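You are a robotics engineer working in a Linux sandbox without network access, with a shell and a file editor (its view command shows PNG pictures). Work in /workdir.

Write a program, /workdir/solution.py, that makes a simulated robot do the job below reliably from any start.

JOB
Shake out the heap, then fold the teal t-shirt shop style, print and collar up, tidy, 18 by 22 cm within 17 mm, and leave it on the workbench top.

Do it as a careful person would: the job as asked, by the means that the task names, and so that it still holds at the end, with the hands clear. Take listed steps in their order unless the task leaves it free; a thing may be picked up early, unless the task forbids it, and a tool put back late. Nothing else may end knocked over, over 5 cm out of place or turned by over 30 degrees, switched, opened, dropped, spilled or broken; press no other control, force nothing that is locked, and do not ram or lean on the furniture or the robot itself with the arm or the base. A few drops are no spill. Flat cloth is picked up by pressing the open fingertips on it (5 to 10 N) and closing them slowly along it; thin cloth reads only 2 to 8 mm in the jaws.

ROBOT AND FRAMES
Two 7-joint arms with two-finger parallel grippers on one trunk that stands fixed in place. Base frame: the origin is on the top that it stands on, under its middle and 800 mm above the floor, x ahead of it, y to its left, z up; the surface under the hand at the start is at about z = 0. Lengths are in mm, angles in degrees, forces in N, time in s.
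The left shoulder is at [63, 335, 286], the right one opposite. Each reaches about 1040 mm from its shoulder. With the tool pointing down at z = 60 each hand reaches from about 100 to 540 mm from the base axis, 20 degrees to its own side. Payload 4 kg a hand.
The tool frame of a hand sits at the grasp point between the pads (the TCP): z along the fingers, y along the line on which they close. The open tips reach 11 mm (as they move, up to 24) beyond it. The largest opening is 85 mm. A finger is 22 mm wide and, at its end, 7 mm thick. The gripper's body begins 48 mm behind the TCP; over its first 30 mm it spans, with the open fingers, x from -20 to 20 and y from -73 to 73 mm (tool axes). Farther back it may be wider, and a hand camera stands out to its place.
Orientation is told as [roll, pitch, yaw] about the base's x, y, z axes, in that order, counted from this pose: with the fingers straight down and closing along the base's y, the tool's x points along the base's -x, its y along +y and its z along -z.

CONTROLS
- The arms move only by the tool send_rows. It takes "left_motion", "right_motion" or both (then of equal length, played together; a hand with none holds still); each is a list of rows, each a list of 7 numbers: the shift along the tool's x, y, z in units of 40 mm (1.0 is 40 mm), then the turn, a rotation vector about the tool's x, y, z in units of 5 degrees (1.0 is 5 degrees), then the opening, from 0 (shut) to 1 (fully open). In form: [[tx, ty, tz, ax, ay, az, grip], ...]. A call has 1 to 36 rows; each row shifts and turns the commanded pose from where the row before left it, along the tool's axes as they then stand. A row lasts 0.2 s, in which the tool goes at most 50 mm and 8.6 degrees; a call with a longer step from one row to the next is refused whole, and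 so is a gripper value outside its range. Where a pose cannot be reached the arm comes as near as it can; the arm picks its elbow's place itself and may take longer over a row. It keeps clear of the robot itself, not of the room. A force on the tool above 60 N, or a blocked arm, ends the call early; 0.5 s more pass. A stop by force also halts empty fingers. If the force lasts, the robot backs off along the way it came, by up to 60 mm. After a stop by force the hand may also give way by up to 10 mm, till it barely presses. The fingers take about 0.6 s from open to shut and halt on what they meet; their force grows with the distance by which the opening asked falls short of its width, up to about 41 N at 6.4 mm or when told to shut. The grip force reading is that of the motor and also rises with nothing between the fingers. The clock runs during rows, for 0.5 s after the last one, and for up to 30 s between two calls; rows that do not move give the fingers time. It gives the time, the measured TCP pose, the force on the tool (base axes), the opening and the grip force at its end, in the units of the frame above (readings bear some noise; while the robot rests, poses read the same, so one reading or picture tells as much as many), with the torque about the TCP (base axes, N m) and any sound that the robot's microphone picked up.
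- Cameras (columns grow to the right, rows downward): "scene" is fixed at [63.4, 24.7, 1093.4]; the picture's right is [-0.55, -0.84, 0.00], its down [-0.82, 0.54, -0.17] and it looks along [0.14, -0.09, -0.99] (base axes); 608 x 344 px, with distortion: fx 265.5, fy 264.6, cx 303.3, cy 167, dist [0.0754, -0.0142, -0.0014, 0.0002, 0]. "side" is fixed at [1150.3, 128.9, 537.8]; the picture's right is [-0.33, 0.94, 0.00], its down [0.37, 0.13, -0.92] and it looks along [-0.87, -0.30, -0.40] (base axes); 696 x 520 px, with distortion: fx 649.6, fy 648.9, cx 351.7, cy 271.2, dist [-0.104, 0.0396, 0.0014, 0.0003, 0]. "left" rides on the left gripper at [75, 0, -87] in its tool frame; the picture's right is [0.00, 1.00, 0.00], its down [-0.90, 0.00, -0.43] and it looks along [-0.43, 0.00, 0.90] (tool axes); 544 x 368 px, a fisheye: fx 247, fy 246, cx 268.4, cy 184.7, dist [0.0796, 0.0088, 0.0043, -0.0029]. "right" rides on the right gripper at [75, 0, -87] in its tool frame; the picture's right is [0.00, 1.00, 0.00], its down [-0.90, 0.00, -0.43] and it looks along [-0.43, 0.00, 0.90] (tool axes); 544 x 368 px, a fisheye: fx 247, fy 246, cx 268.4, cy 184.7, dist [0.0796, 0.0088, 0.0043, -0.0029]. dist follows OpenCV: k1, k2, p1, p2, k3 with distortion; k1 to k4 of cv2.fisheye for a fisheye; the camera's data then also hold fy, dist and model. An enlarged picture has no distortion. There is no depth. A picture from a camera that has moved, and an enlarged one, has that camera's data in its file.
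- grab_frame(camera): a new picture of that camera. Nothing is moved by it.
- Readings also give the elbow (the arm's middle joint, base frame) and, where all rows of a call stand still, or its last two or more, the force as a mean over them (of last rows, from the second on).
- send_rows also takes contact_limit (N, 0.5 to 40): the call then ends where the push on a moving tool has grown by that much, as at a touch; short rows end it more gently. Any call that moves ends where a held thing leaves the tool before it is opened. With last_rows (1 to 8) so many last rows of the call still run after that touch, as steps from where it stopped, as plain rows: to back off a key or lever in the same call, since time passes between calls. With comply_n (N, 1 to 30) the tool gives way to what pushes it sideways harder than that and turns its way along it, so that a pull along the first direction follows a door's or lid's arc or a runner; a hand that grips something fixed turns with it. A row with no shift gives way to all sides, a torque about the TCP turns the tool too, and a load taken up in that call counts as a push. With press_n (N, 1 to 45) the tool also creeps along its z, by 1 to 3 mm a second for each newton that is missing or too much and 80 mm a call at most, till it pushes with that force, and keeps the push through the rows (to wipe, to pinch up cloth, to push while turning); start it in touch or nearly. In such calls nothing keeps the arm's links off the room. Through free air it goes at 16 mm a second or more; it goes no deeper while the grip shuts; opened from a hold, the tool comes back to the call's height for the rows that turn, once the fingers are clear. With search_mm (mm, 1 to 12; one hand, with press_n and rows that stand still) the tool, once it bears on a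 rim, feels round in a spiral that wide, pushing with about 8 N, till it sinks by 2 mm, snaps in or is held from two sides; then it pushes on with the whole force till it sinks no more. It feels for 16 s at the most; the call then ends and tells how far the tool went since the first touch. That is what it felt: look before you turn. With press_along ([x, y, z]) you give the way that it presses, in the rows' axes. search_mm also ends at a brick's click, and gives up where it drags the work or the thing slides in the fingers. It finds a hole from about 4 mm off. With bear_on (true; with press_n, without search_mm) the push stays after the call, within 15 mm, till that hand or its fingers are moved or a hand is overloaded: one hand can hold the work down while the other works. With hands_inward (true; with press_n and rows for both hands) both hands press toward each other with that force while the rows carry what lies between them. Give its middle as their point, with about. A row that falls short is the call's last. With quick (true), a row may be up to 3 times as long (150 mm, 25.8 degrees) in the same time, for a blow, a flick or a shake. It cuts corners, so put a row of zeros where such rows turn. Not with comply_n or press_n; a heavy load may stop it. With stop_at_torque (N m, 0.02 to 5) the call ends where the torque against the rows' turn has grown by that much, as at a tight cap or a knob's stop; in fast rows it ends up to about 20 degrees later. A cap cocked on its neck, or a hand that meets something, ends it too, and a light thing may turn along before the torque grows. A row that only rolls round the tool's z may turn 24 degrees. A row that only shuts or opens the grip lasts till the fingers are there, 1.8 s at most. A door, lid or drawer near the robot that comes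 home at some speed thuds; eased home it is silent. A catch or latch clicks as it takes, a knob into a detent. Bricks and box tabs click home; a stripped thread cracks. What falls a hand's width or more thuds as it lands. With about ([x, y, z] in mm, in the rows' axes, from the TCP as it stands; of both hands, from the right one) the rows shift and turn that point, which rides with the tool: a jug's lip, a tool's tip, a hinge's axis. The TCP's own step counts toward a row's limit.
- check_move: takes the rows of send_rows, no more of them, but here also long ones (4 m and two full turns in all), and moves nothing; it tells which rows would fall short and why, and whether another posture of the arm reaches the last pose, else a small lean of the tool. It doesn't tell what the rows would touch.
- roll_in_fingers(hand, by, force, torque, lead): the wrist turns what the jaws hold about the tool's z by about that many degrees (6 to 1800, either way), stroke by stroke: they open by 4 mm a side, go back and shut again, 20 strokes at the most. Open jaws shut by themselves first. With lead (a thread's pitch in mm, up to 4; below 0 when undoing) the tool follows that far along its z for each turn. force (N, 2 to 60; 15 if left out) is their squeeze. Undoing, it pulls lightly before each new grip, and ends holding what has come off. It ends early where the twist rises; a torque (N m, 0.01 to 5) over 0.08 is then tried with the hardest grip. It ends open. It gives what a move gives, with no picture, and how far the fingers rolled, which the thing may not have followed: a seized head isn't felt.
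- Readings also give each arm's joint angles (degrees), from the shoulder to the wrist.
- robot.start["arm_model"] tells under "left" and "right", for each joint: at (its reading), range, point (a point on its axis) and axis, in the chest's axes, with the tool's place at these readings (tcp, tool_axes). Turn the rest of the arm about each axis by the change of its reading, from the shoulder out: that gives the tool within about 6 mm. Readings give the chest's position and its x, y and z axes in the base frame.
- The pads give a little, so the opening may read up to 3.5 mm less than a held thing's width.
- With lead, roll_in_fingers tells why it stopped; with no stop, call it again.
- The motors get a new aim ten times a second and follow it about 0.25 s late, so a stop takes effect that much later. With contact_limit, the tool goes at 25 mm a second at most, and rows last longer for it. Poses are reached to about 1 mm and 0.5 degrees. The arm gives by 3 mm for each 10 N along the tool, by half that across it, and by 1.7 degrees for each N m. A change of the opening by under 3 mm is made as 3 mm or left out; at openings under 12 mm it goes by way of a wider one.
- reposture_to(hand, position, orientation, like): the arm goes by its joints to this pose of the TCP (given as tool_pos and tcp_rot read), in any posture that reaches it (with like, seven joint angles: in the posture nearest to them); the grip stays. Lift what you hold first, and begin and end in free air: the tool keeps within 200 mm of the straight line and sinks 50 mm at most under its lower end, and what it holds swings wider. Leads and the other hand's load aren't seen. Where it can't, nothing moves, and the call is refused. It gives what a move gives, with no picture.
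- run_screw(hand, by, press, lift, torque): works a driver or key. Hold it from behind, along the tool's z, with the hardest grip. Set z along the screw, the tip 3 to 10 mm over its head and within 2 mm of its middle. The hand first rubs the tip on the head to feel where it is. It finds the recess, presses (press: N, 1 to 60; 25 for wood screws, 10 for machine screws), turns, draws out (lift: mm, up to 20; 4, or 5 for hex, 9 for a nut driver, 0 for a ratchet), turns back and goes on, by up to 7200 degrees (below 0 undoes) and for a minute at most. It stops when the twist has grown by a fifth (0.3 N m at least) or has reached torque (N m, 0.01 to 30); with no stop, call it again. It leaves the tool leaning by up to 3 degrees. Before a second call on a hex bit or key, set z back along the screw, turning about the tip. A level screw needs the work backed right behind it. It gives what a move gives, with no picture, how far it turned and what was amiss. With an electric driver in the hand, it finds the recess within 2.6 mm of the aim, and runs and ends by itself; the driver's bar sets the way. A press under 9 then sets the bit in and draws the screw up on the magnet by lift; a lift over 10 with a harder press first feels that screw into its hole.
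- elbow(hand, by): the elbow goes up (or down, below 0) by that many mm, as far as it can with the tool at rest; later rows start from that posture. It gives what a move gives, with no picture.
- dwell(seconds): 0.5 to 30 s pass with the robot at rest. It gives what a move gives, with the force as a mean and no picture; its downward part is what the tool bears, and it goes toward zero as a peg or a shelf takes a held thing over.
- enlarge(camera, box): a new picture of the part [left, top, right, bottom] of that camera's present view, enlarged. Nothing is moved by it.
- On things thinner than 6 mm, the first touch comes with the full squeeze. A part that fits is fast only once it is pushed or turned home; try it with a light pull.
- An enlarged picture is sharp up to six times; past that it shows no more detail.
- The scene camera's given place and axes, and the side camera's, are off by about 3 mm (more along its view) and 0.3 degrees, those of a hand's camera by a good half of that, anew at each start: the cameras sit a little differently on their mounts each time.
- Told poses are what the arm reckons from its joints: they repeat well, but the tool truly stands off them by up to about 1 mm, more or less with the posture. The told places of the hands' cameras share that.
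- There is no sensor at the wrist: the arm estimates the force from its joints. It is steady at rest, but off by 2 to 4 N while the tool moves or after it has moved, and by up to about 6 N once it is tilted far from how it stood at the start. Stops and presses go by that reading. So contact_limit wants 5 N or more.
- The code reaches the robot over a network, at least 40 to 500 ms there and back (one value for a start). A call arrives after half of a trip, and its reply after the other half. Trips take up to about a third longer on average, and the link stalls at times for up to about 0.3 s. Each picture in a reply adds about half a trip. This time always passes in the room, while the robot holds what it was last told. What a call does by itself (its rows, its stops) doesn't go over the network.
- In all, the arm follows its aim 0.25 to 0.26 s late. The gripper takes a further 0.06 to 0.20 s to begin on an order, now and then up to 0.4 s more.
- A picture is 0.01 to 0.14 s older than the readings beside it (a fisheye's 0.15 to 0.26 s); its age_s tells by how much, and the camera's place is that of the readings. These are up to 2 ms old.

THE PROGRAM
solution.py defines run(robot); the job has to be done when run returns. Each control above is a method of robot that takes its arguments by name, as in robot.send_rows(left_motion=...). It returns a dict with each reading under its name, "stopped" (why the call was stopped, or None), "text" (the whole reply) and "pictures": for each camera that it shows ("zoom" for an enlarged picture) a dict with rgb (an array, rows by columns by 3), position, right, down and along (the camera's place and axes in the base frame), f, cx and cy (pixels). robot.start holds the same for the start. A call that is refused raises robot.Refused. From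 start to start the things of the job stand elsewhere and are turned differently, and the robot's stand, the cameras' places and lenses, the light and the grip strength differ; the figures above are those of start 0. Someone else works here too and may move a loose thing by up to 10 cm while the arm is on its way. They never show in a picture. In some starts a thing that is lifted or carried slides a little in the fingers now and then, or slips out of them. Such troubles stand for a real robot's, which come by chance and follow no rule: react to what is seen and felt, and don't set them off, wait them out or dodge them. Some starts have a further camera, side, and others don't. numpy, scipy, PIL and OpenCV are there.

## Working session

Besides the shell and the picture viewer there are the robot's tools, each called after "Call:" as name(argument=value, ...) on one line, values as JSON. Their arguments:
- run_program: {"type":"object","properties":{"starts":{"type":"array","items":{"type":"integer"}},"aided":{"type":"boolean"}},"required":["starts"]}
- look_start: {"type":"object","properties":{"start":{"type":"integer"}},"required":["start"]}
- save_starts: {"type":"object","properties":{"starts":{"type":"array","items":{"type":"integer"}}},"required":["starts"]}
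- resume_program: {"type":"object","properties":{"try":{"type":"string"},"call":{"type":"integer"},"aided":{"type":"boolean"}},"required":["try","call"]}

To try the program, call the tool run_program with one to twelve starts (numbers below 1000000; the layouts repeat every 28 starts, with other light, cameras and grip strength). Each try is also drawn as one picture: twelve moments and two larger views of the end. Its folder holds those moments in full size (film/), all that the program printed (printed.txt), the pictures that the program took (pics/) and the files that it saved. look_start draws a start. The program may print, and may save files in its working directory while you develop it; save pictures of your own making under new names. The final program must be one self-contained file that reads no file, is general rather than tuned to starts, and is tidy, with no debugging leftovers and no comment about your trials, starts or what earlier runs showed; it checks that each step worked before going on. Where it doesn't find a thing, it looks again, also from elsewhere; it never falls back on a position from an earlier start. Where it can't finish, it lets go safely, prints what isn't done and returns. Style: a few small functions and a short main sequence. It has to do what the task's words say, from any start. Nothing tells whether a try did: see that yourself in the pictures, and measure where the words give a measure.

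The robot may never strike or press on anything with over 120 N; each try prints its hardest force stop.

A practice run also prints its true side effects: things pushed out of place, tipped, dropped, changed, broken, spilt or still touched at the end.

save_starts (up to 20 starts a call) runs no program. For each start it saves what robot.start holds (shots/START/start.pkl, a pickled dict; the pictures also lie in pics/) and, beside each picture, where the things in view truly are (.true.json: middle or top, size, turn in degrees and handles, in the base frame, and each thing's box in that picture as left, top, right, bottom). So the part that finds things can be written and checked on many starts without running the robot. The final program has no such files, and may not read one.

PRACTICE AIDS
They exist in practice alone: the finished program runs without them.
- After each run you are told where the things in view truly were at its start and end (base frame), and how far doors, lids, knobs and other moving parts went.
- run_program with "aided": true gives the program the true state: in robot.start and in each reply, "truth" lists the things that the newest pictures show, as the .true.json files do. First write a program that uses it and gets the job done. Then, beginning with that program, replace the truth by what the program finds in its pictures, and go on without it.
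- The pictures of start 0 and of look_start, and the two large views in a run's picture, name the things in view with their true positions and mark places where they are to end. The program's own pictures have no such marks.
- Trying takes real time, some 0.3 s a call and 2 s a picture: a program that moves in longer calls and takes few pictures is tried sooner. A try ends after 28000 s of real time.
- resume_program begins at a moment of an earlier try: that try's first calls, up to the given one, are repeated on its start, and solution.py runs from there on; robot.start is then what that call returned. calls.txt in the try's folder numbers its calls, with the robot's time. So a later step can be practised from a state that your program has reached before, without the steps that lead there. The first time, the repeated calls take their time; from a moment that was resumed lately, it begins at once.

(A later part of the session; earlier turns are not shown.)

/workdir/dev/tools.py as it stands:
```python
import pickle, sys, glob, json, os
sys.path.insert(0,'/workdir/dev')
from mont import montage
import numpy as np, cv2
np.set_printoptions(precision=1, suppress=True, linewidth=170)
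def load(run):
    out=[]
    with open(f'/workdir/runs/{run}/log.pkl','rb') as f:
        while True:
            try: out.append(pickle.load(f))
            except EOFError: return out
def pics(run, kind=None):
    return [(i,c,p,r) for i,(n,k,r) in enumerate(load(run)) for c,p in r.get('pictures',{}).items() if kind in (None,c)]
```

View /workdir/v/a.png

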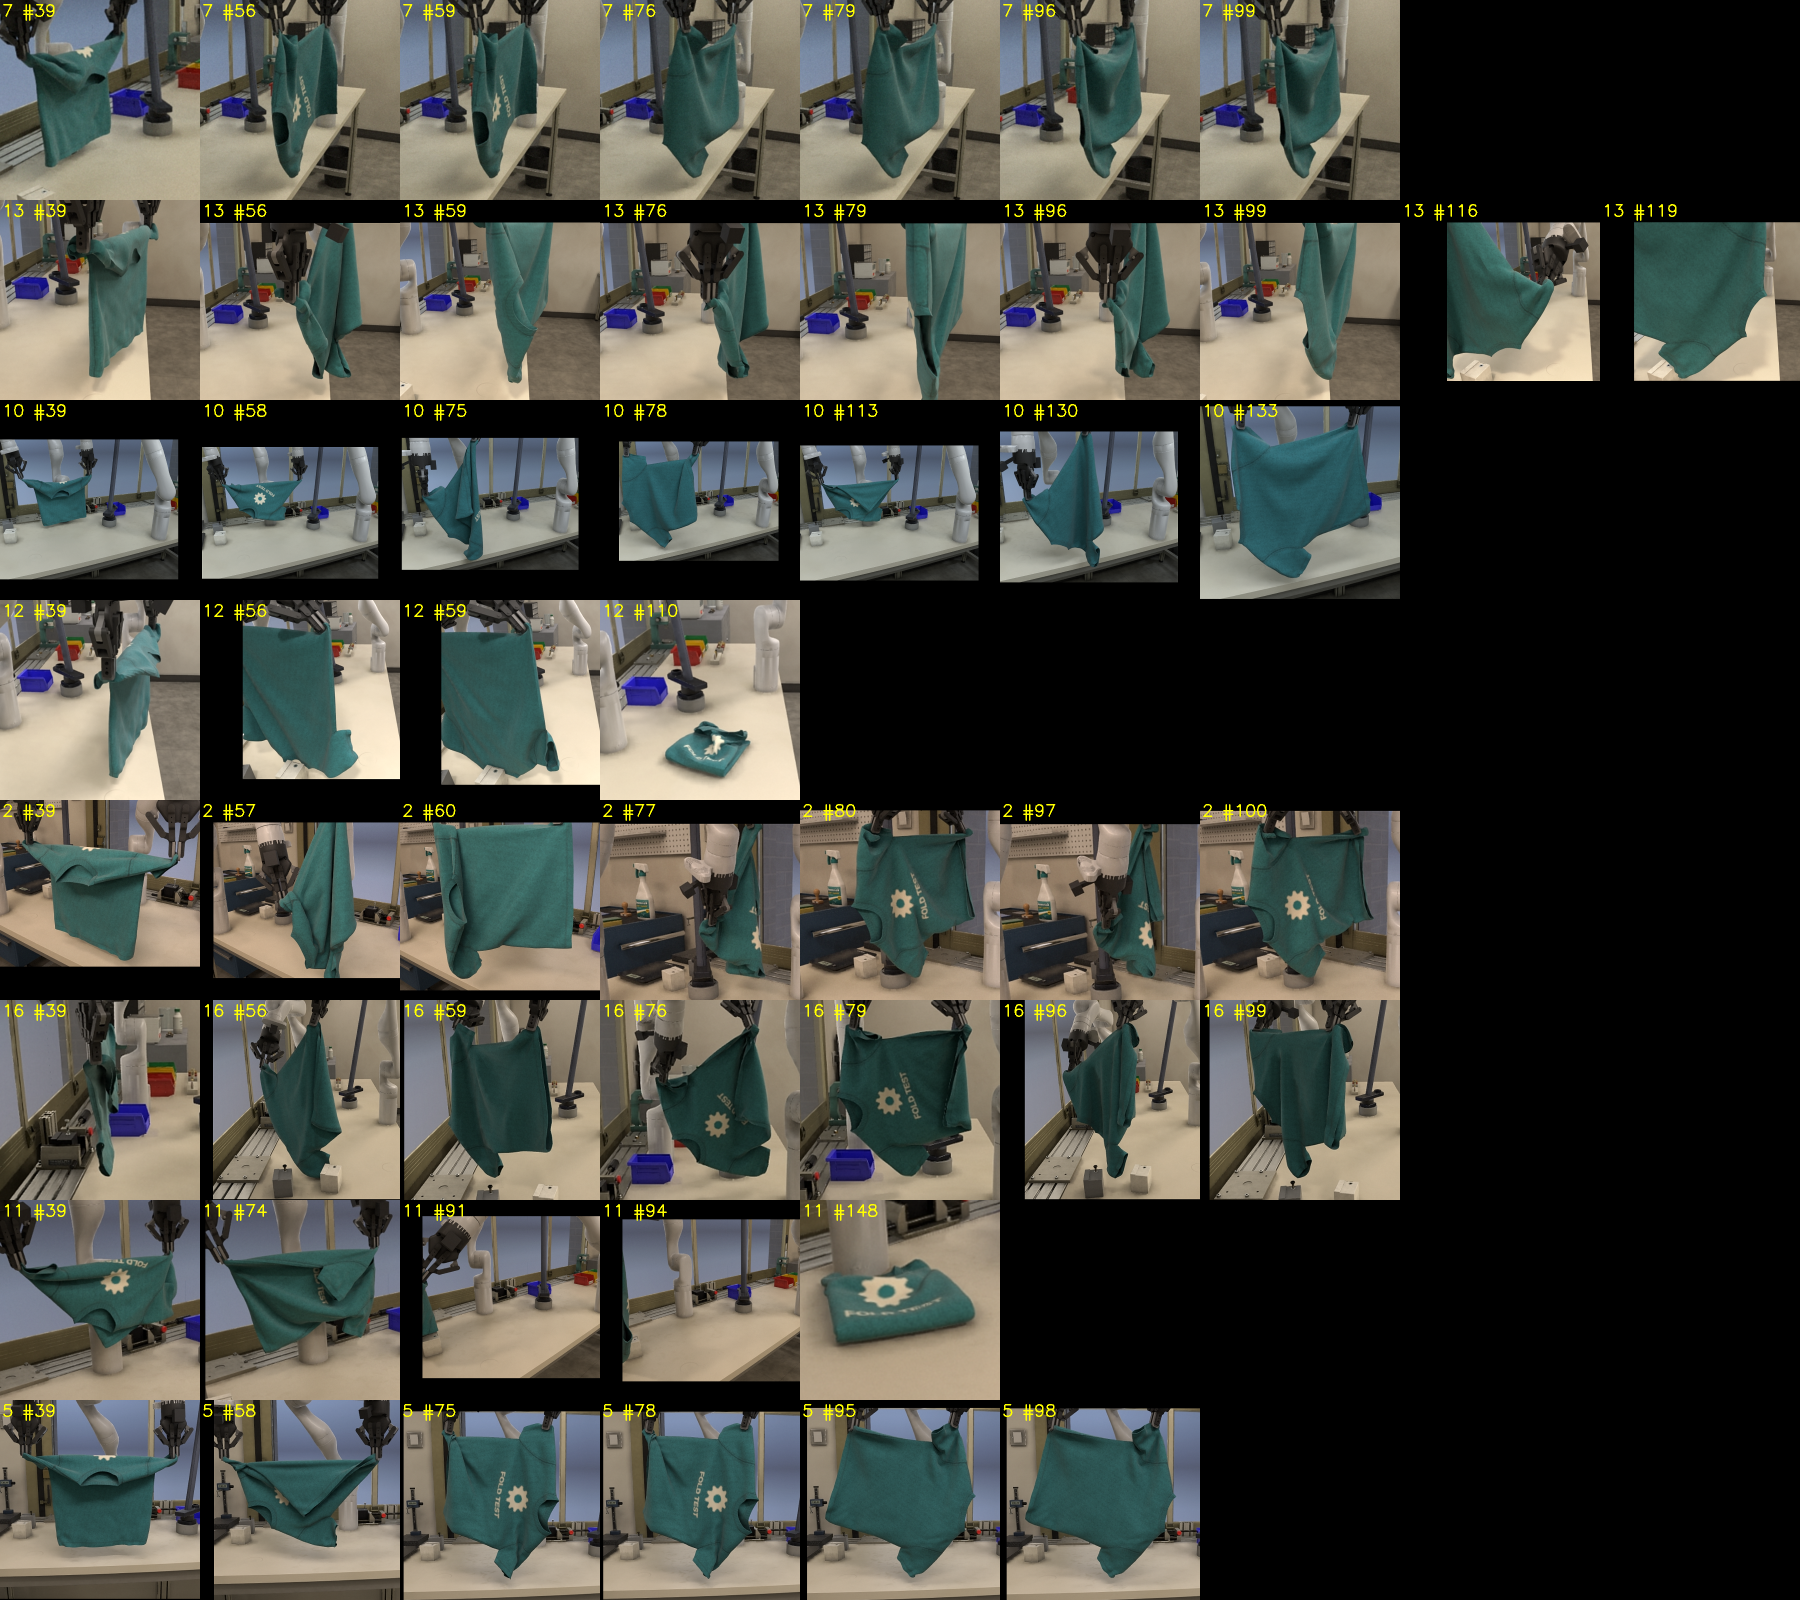

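```bash
cd /workdir; rm -f v/a.png; python3 dev/close.py 4 280 010_start12:3 010_start12:4 010_start12:5 010_start12:6 010_start11:5 010_start11:6 010_start11:7 010_start11:8 010_start5:5 010_start5:6 010_start5:7 010_start13:6; grep -h 'NOTE\|TRUTH' runs/010_start12/log.txt | tail -22 | cut -c1-330
```

```text
NOTE #67 t=209.3 area 141508 share 0.90 print 0 folding - right
TRUTH open=0.97 top=29.0 size=[359. 426.] {'centre': [364.0, -268.0, 4.0], 'own_corners': [[143.0, -147.0, 10.0], [388.0, -3.0, 2.0], [616.0, -244.0, 19.0], [253.0, -426.0, 1.0]], 'neck': [458.0, -445.0, 2.0]}
NOTE #67 t=209.3 body 1.00 low [-245. -424.] high [212.  12.]
NOTE #67 t=209.3 fold cost 10 from [[186.0, -123.0], [128.0, -398.0]] to [[3.0, -123.0], [61.0, -398.0]]
NOTE #67 t=209.3 grip left cost 1 swivel 0 lean 0.0
NOTE #67 t=209.3 grip right cost 14 swivel 0 lean 17.5
NOTE #67 t=209.3 grip left cost 1 swivel 0 lean 0.0
NOTE #81 t=251.9 rect [336. 432.] low [-243. -420.] high [93. 11.] fill 0.76 print 0 frame [ 454. -441.  208.]
TRUTH open=0.76 top=38.0 size=[411. 344.] {'centre': [386.0, -255.0, 6.0], 'own_corners': [[203.0, -106.0, 14.0], [388.0, -3.0, 2.0], [616.0, -244.0, 19.0], [376.0, -357.0, 23.0]], 'neck': [456.0, -444.0, 2.0]}
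NOTE #81 t=251.9 fold cost 0 from [[-217.0, -102.0], [-128.0, -399.0]] to [[34.0, -102.0], [-55.0, -399.0]]
NOTE #81 t=251.9 grip left cost 1 swivel 0 lean 0.0
NOTE #81 t=251.9 grip right cost 4 swivel 0 lean 0.0
NOTE #81 t=251.9 grip left cost 1 swivel 0 lean 0.0
NOTE #95 t=297.4 rect [178. 434.] low [ -89. -421.] high [89. 13.] fill 0.94 print 0 frame [ 445. -444.  207.]
TRUTH open=0.51 top=38.0 size=[413. 160.] {'centre': [357.0, -269.0, 8.0], 'own_corners': [[205.0, -103.0, 15.0], [282.0, -56.0, 12.0], [365.0, -362.0, 19.0], [377.0, -356.0, 14.0]], 'neck': [457.0, -443.0, 2.0]}
NOTE #95 t=297.4 fold cost 53 from [[65.0, -30.0], [-68.0, -24.0]] to [[65.0, -402.0], [-68.0, -408.0]]
NOTE #95 t=297.4 grip left cost 82 swivel 60 lean -27.5
NOTE #95 t=297.4 grip right cost 37 swivel 0 lean 12.5
NOTE #95 t=297.4 grip left cost 83 swivel 60 lean -25.0
NOTE #109 t=337.6 rect [188. 186.] low [ -94. -173.] high [94. 13.] fill 0.92 print 1716 frame [ 317. -217.  203.]
TRUTH open=0.23 top=61.0 size=[157. 178.] {'centre': [289.0, -140.0, 16.0], 'own_corners': [[218.0, -94.0, 8.0], [283.0, -56.0, 10.0], [328.0, -116.0, 15.0], [243.0, -101.0, 5.0]], 'neck': [291.0, -95.0, 50.0]}
NOTE #110 t=337.6 end
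```

View /workdir/v/a.png

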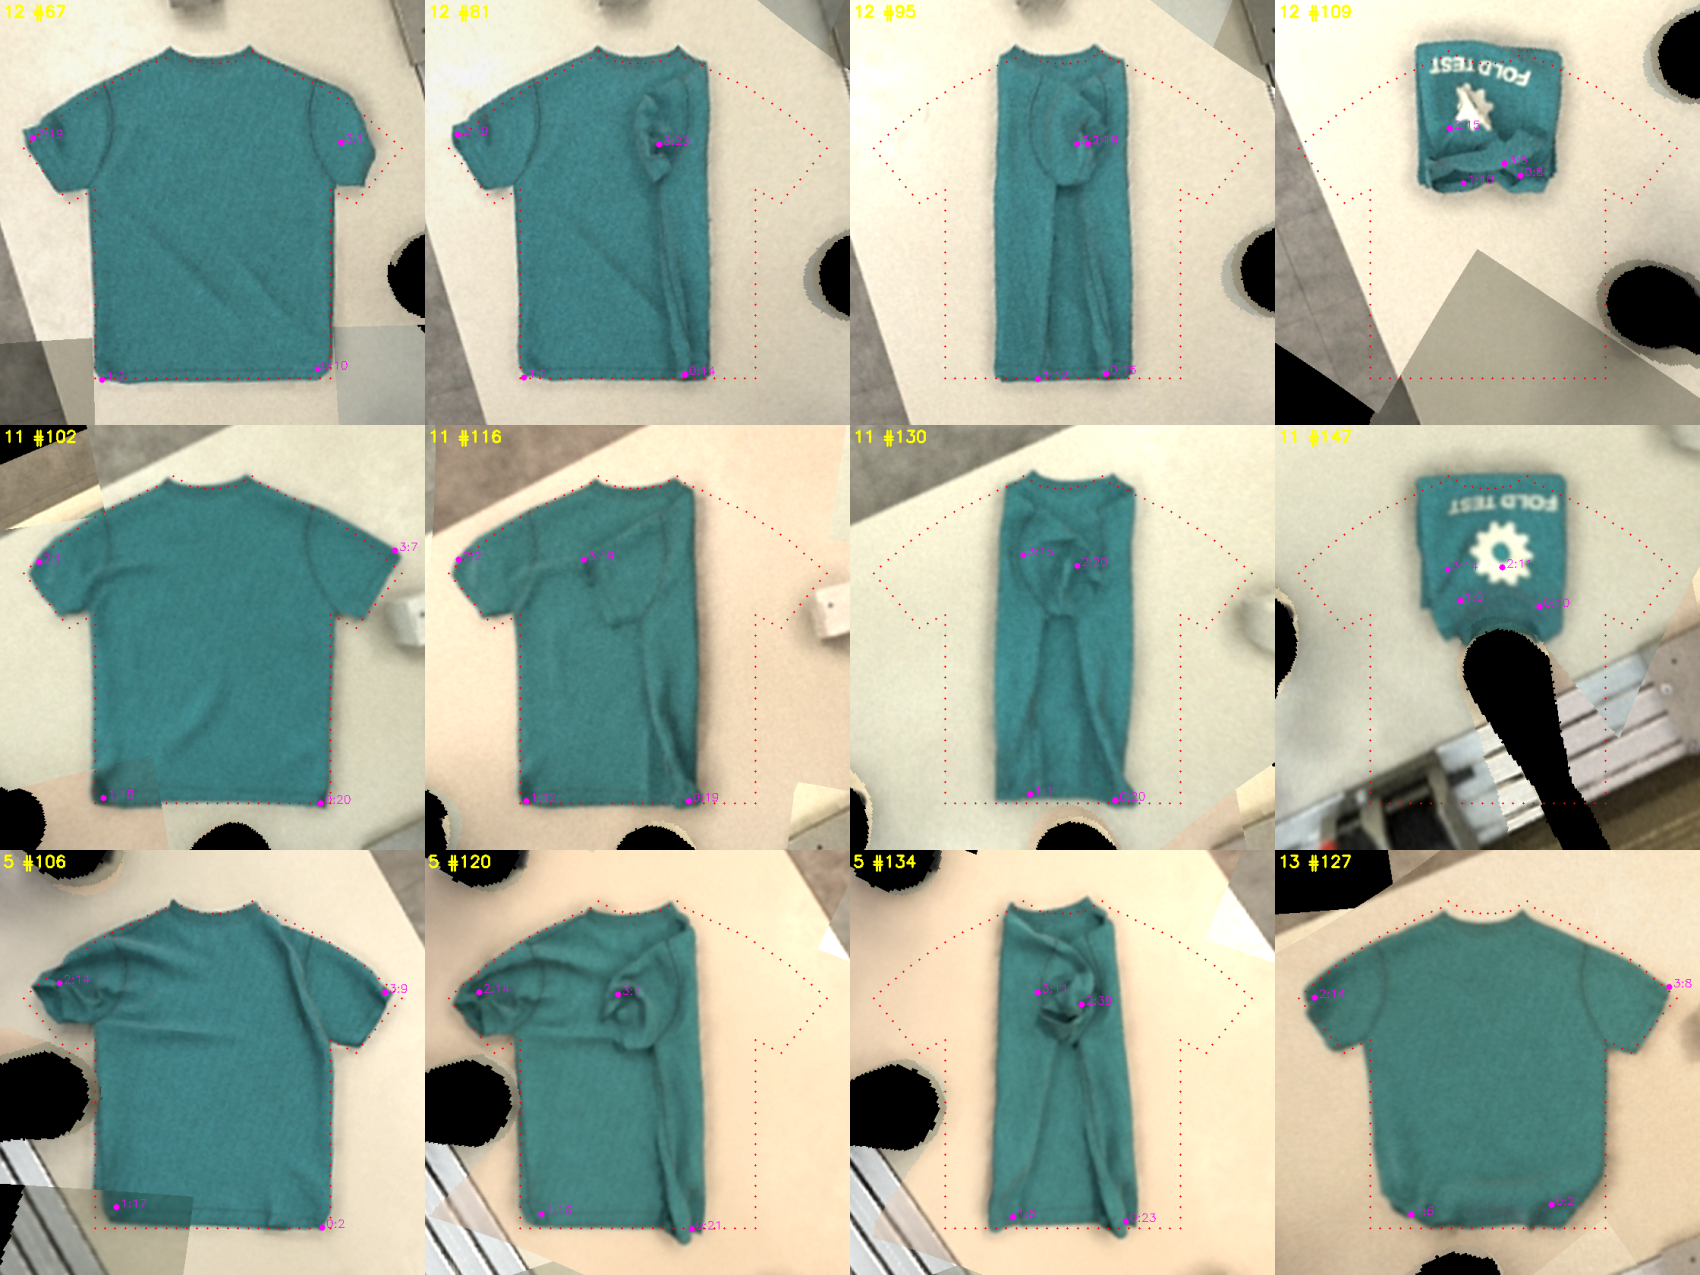

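```bash
cd /workdir; sed -n '/^#96 /,/^#105 /p' runs/010_start12/log.txt | cut -c1-200; echo; sed -n '/^#131 /,/^#140 /p' runs/010_start11/log.txt | cut -c1-200; ls runs/010_start12 runs/010_start12/film
```

```text
#96 reposture_to t=304.5 real=1119 hand=right position=[508, -408, 173] like=[-5, 34, 0, 86, 0, 71, 33]
     r p=[508.2, -408.9, 173.3] r=[0, -12, -153] F=[-0.3, 0.0, 1.6] w=85.1 g=0.0 q=[-3, 34, 5, 86, 5, 70, 32]
#97 reposture_to t=307.7 real=1123 hand=left position=[384, -436, 171] like=[62, 64, 0, 31, 0, 59, 30]
     l p=[383.4, -435.9, 170.3] r=[-2, 29, 87] F=[0.6, 0.5, -0.8] w=85.1 g=0.1 q=[61, 65, -6, 30, -9, 59, 33]
#98 send_rows t=309.7 real=1127 left_motion=6 right_motion=6
     l p=[384.9, -438.1, 40.3] r=[0, 25, 87] F=[-1.4, 0.4, -1.2] w=44.2 g=0.2 q=[61, 77, -6, 25, -9, 57, 35]
     r p=[508.4, -407.4, 40.7] r=[0, -12, -153] F=[-0.1, 0.6, 1.9] w=44.5 g=0.1 q=[-3, 46, 4, 93, 5, 52, 30]
#99 send_rows t=311.4 real=1136 left_motion=7 contact_limit=6 STOP=stopped in row 5 (left hand): the force on the tool changed by as much as was asked; the commanded p
     l p=[384.9, -438.4, 28.0] r=[0, 25, 87] F=[-0.3, 0.0, 1.3] w=44.2 g=0.0 q=[61, 78, -6, 25, -9, 56, 35]
#100 send_rows t=313.3 real=1145 right_motion=7 contact_limit=6 STOP=stopped in row 6 (right hand): the force on the tool changed by as much as was asked; the commanded 
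     r p=[508.7, -407.9, 28.1] r=[0, -12, -153] F=[-1.4, 0.6, 3.7] w=44.8 g=0.7 q=[-3, 47, 4, 93, 5, 51, 30]
#101 send_rows t=315.8 real=1163 left_motion=9 right_motion=9
     l p=[374.1, -437.5, 30.2] r=[0, 25, 87] F=[1.4, 1.5, 1.3] w=2.9 g=44.0 q=[62, 76, -6, 29, -8, 53, 34]
     r p=[499.3, -389.0, 30.0] r=[0, -12, -153] F=[0.4, -1.3, 5.4] w=1.9 g=43.4 q=[-1, 46, 4, 96, 4, 49, 28]
#102 send_rows t=322.3 real=1215 left_motion=28 right_motion=28
     l p=[201.6, -117.5, 44.9] r=[0, 0, 88] F=[-0.8, 1.0, 1.8] w=2.9 g=44.0 q=[76, 41, 6, 102, -6, 38, 25]
     r p=[321.5, -53.7, 43.8] r=[-14, -5, -152] F=[-0.4, 1.0, 2.5] w=1.9 g=44.1 q=[26, 37, -13, 117, -12, 30, 2]
#103 send_rows t=324.9 real=1235 left_motion=9 right_motion=9
     l p=[188.6, -89.4, 174.8] r=[0, 0, 87] F=[-0.2, 1.3, 0.5] w=35.8 g=0.0 q=[78, 26, 8, 100, -4, 55, 24]
     r p=[307.7, -26.2, 179.6] r=[-13, -5, -152] F=[0.8, 0.6, 0.6] w=35.8 g=0.0 q=[30, 22, -12, 108, -12, 53, -7]
#104 reposture_to t=332.6 real=1243 hand=right position=[402, -347, 453] like=[-12, 10, 0, 70, 0, 109, 132]
     r p=[401.6, -347.1, 453.2] r=[0, 13, -60] F=[0.2, 0.5, 0.9] w=35.8 g=0.1 q=[-18, 11, -8, 70, -9, 108, 128]
#105 reposture_to t=336.2 real=1246 hand=left position=[393, -8, 451] like=[28, 13, 0, 73, 0, 85, 72]

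#131 reposture_to t=406.2 real=1423 hand=left position=[496, -80, 174] like=[43, 45, 0, 63, 0, 72, 26]
     l p=[496.6, -79.8, 174.1] r=[0, 0, 111] F=[1.5, -1.4, 1.6] w=85.1 g=0.0 q=[43, 46, 0, 62, 0, 72, 26]
REFUSED reposture_to right [ 549. -214.  171.] it found no way there; nothing moved
#132 send_rows t=408.6 real=1426 right_motion=7
     r p=[419.8, -249.4, 382.8] r=[-12, 12, -109] F=[-0.4, -0.1, 1.0] w=84.8 g=0.0 q=[-2, 12, -3, 82, -14, 94, 72]
#133 send_rows t=410.8 real=1428 right_motion=7
     r p=[463.5, -237.1, 312.6] r=[-20, 1, -155] F=[-0.9, 0.6, 1.5] w=84.8 g=0.0 q=[2, 20, 4, 85, -20, 85, 31]
#134 send_rows t=413.1 real=1430 right_motion=7
     r p=[505.4, -225.7, 241.9] r=[-18, -16, 161] F=[-0.5, 0.2, 2.4] w=84.8 g=0.0 q=[6, 29, 11, 85, -27, 79, -8]
#135 send_rows t=415.3 real=1432 right_motion=7
     r p=[549.0, -214.0, 171.7] r=[0, -28, 111] F=[-0.9, 0.2, 1.0] w=84.8 g=0.1 q=[9, 41, 19, 82, -37, 77, -48]
#136 send_rows t=417.3 real=1435 left_motion=6 right_motion=6
     l p=[496.6, -80.7, 41.3] r=[0, 0, 111] F=[1.9, -0.3, 1.5] w=44.5 g=0.0 q=[43, 54, 0, 71, 0, 55, 26]
     r p=[548.3, -213.6, 39.2] r=[0, -28, 111] F=[-2.2, 0.9, 1.8] w=44.8 g=0.0 q=[8, 52, 16, 87, -43, 64, -38]
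#137 send_rows t=419.2 real=1446 left_motion=7 contact_limit=6 STOP=stopped in row 6 (left hand): the force on the tool changed by as much as was asked; the commanded p
     l p=[496.4, -80.4, 26.3] r=[0, 0, 111] F=[2.1, -2.2, 4.1] w=44.5 g=0.2 q=[43, 55, 0, 72, 0, 53, 26]
#138 send_rows t=421.0 real=1455 right_motion=7 contact_limit=6 STOP=stopped in row 5 (right hand): the force on the tool changed by as much as was asked; the commanded 
     r p=[549.1, -214.3, 28.1] r=[0, -28, 111] F=[-0.9, -0.9, 5.0] w=44.8 g=0.6 q=[7, 54, 16, 86, -44, 63, -37]
#139 send_rows t=423.6 real=1474 left_motion=9 right_motion=9
     l p=[476.5, -88.0, 28.5] r=[0, 0, 111] F=[1.2, -0.6, 5.5] w=6.1 g=9.0 q=[45, 54, 0, 74, 0, 51, 24]
     r p=[529.1, -221.1, 30.1] r=[0, -28, 111] F=[-0.6, 1.4, 6.3] w=4.5 g=5.5 q=[7, 51, 16, 92, -44, 60, -34]
#140 send_rows t=428.7 real=1513 left_motion=21 right_motion=21
runs/010_start12:
calls.txt
film
film.png
log.pkl
log.txt
pics
printed.txt
sight01.pkl
sight02.pkl
sight03.pkl
sight04.pkl
sight05.pkl
sight06.pkl
sight07.pkl
solution.py

runs/010_start12/film:
00_0s.png
01_28s.png
02_52s.png
03_76s.png
04_96s.png
05_117s.png
06_154s.png
07_191s.png
08_222s.png
09_268s.png
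10_313s.png
11_340s.png
```

```bash
cd /workdir; cat dev/short.py; python3 dev/short.py 010_start0 010_start3 010_start5 010_start6 010_start4 2>&1 | cut -c1-260; grep -h 'STOP\|REFUSED' runs/010_start{0,3,5,6}/log.txt | grep -v 'contact' | cut -c1-300
```

```text
from tools import *
exec(open('dev/motion.py').read())
for run in sys.argv[1:]:
    L=load(run); class_=type('R',(),{'start':L[0][2]}); a=Arms(class_)
    for i,(n,k,r) in enumerate(L[1:],1):
        if n=='send_rows':
            for h in HANDS:
                if h+'_motion' not in k: continue
                p,A=a.tool(h); p0=a.now(h); q0=a.reading[h+'_joint angles']
                for row in k[h+'_motion']:
                    row=np.array(row); p=p+A@row[:3]*40; A=A@Rotation.from_rotvec(row[3:6]*5,degrees=True).as_matrix()
                e=norm(p-r[h+'_tool_pos'])
                if (e>20 and 'contact_limit' not in k):
                    txt=' | '.join(l for l in r['text'].split('\n') if not l.startswith(('left_','right_','chest','time_s')))
                    print(run[4:],i,h[0],'from',p0[:3].round(),'aim',(p+TIP*A[:,2]).round(),'at',np.round(r[h+'_tool_pos']),'q0',np.round(q0),'q',np.round(r[h+'_joint angles']),len(k[h+'_motion']),txt[:130])
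        a.reading.update(r)
start0 52 l from [ 317. -370.  221.] aim [ 277. -478.  150.] at [ 288. -426.  198.] q0 [68. 43. -3. 61.  3. 48. -2.] q [72. 52. -3. 52.  4. 47. -4.] 4 left hand out of reach, approached as far as the arm can: row 3 (row 3: the arm would meet the other arm; sho
start0 63 r from [ 332. -247.  360.] aim [ 267. -177.  290.] at [ 305. -213.  348.] q0 [ -1.   7. -14.  87.  -4. 100.  58.] q [  7.   5. -17.  96.  -2.  93.  22.] 8 right hand out of reach, approached as far as the arm can: row 5 (row 5: the arm would meet the
start0 102 l from [ 603. -164.  305.] aim [ 624. -201.  473.] at [ 600. -153.  356.] q0 [ -8.  50. -62.  94.   4.   1.  41.] q [ -6.  46. -61.  86.   2.  13.  38.] 5 left hand out of reach, approached as far as the arm can: row 2 (row 2: the arm would meet the
start0 102 r from [501.  20. 512.] aim [481.  56. 473.] at [487.  20. 520.] q0 [  43.   14.    7.   56.   -3.   80. -127.] q [  37.   10.    6.   66.  -15.   71. -121.] 5 left hand out of reach, approached as far as the arm can: row 2 (row 2: the arm would mee
start0 104 l from [ 608. -173.  345.] aim [ 512. -234.   90.] at [ 597. -155.  357.] q0 [ -6.  46. -61.  86.   2.  13.  38.] q [ -4.  44. -59.  85.   2.  14.  36.] 13 left hand out of reach, approached as far as the arm can: row 1 (row 1: the arm would meet th
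start3 74 l from [ 508. -184.    3.] aim [190. -73. 265.] at [ 420. -193.  238.] q0 [49. 67. -0. 45.  0. 68. -2.] q [ 43.  44. -13.  56.  -5.  73.  24.] 36 left hand out of reach, approached as far as the arm can: row 12 (row 12: the arm would meet the other a
start3 74 r from [268. -43.   5.] aim [316.  23. 498.] at [293.   0. 293.] q0 [ 84.  36.  20. 131.  28.  11.  77.] q [ 11.   9. -20. 112. -38.  58. 133.] 36 left hand out of reach, approached as far as the arm can: row 12 (row 12: the arm would meet the other 
start3 76 l from [ 418. -198.  214.] aim [ 422. -198.   90.] at [ 421. -195.  238.] q0 [ 43.  44. -13.  56.  -5.  73.  24.] q [ 48.  47. -10.  50.  -0.  80.  20.] 6 left hand out of reach, approached as far as the arm can: row 3 (row 3: the arm would meet the 
start5 141 l from [283. -74.   7.] aim [ 344. -415.   22.] at [ 337. -339.  146.] q0 [ 47.  46.  -8.  98.  -8.  43. -57.] q [ 41.  55. -27.  70. -21.  37. -48.] 35 left joints allow a turn about the tool's z of: [280.0, -150.0] | right joints allow a turn abou
start5 141 r from [177. -74.   4.] aim [ 242. -450.   22.] at [ 234. -396.  159.] q0 [ 64.  31.  -1. 137.   4.  12. 121.] q [-95.  37. -68. 127.  11.  59. 157.] 35 left joints allow a turn about the tool's z of: [280.0, -150.0] | right joints allow a turn abou
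start6 49 l from [ 99. 645. 150.] aim [ 99. 645.  18.] at [ 99. 645. 134.] q0 [-82.  12.   2. 121.  -0.  47.  86.] q [-82.  17.   2. 125.  -1.  39.  86.] 7 right hand out of reach, approached as far as the arm can: row 2 (row 2: joint 4 at its end (1 is at the
start6 49 r from [343. 550. 150.] aim [343. 550.  18.] at [338. 536. 133.] q0 [74. 68.  3. 31.  2. 39. -8.] q [74. 82.  4.  2.  1. 61. -8.] 7 right hand out of reach, approached as far as the arm can: row 2 (row 2: joint 4 at its end (1 is at the shoulder); sh
REFUSED reposture_to left [ 273. -466.  171.] it found no way there; nothing moved
REFUSED reposture_to right [ 109. -129.  173.] it found no way there; nothing moved
#74 send_rows t=252.1 real=1022 left_motion=36 right_motion=36 STOP=stopped in row 12 (left hand): the arm was blocked (arm near the other arm); the commanded pose is n
#141 send_rows t=448.6 real=1713 left_motion=35 right_motion=35 STOP=stopped in row 30 (right hand): the arm was blocked (upper arm on something outside); the commanded 
#84 send_rows t=314.5 real=1130 left_motion=25 right_motion=25 STOP=stopped in row 25 (right hand): the held thing left the tool; the commanded pose is now the measured
```

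```bash
cd /workdir; rm -f v/a.png; python3 dev/sights.py 8 009_start0 009_start12 009_start3 009_start5 009_start4 009_start7 009_start10 009_start11 009_start2 009_start16 2>&1 | tail -3
```

```text
(no output)
```

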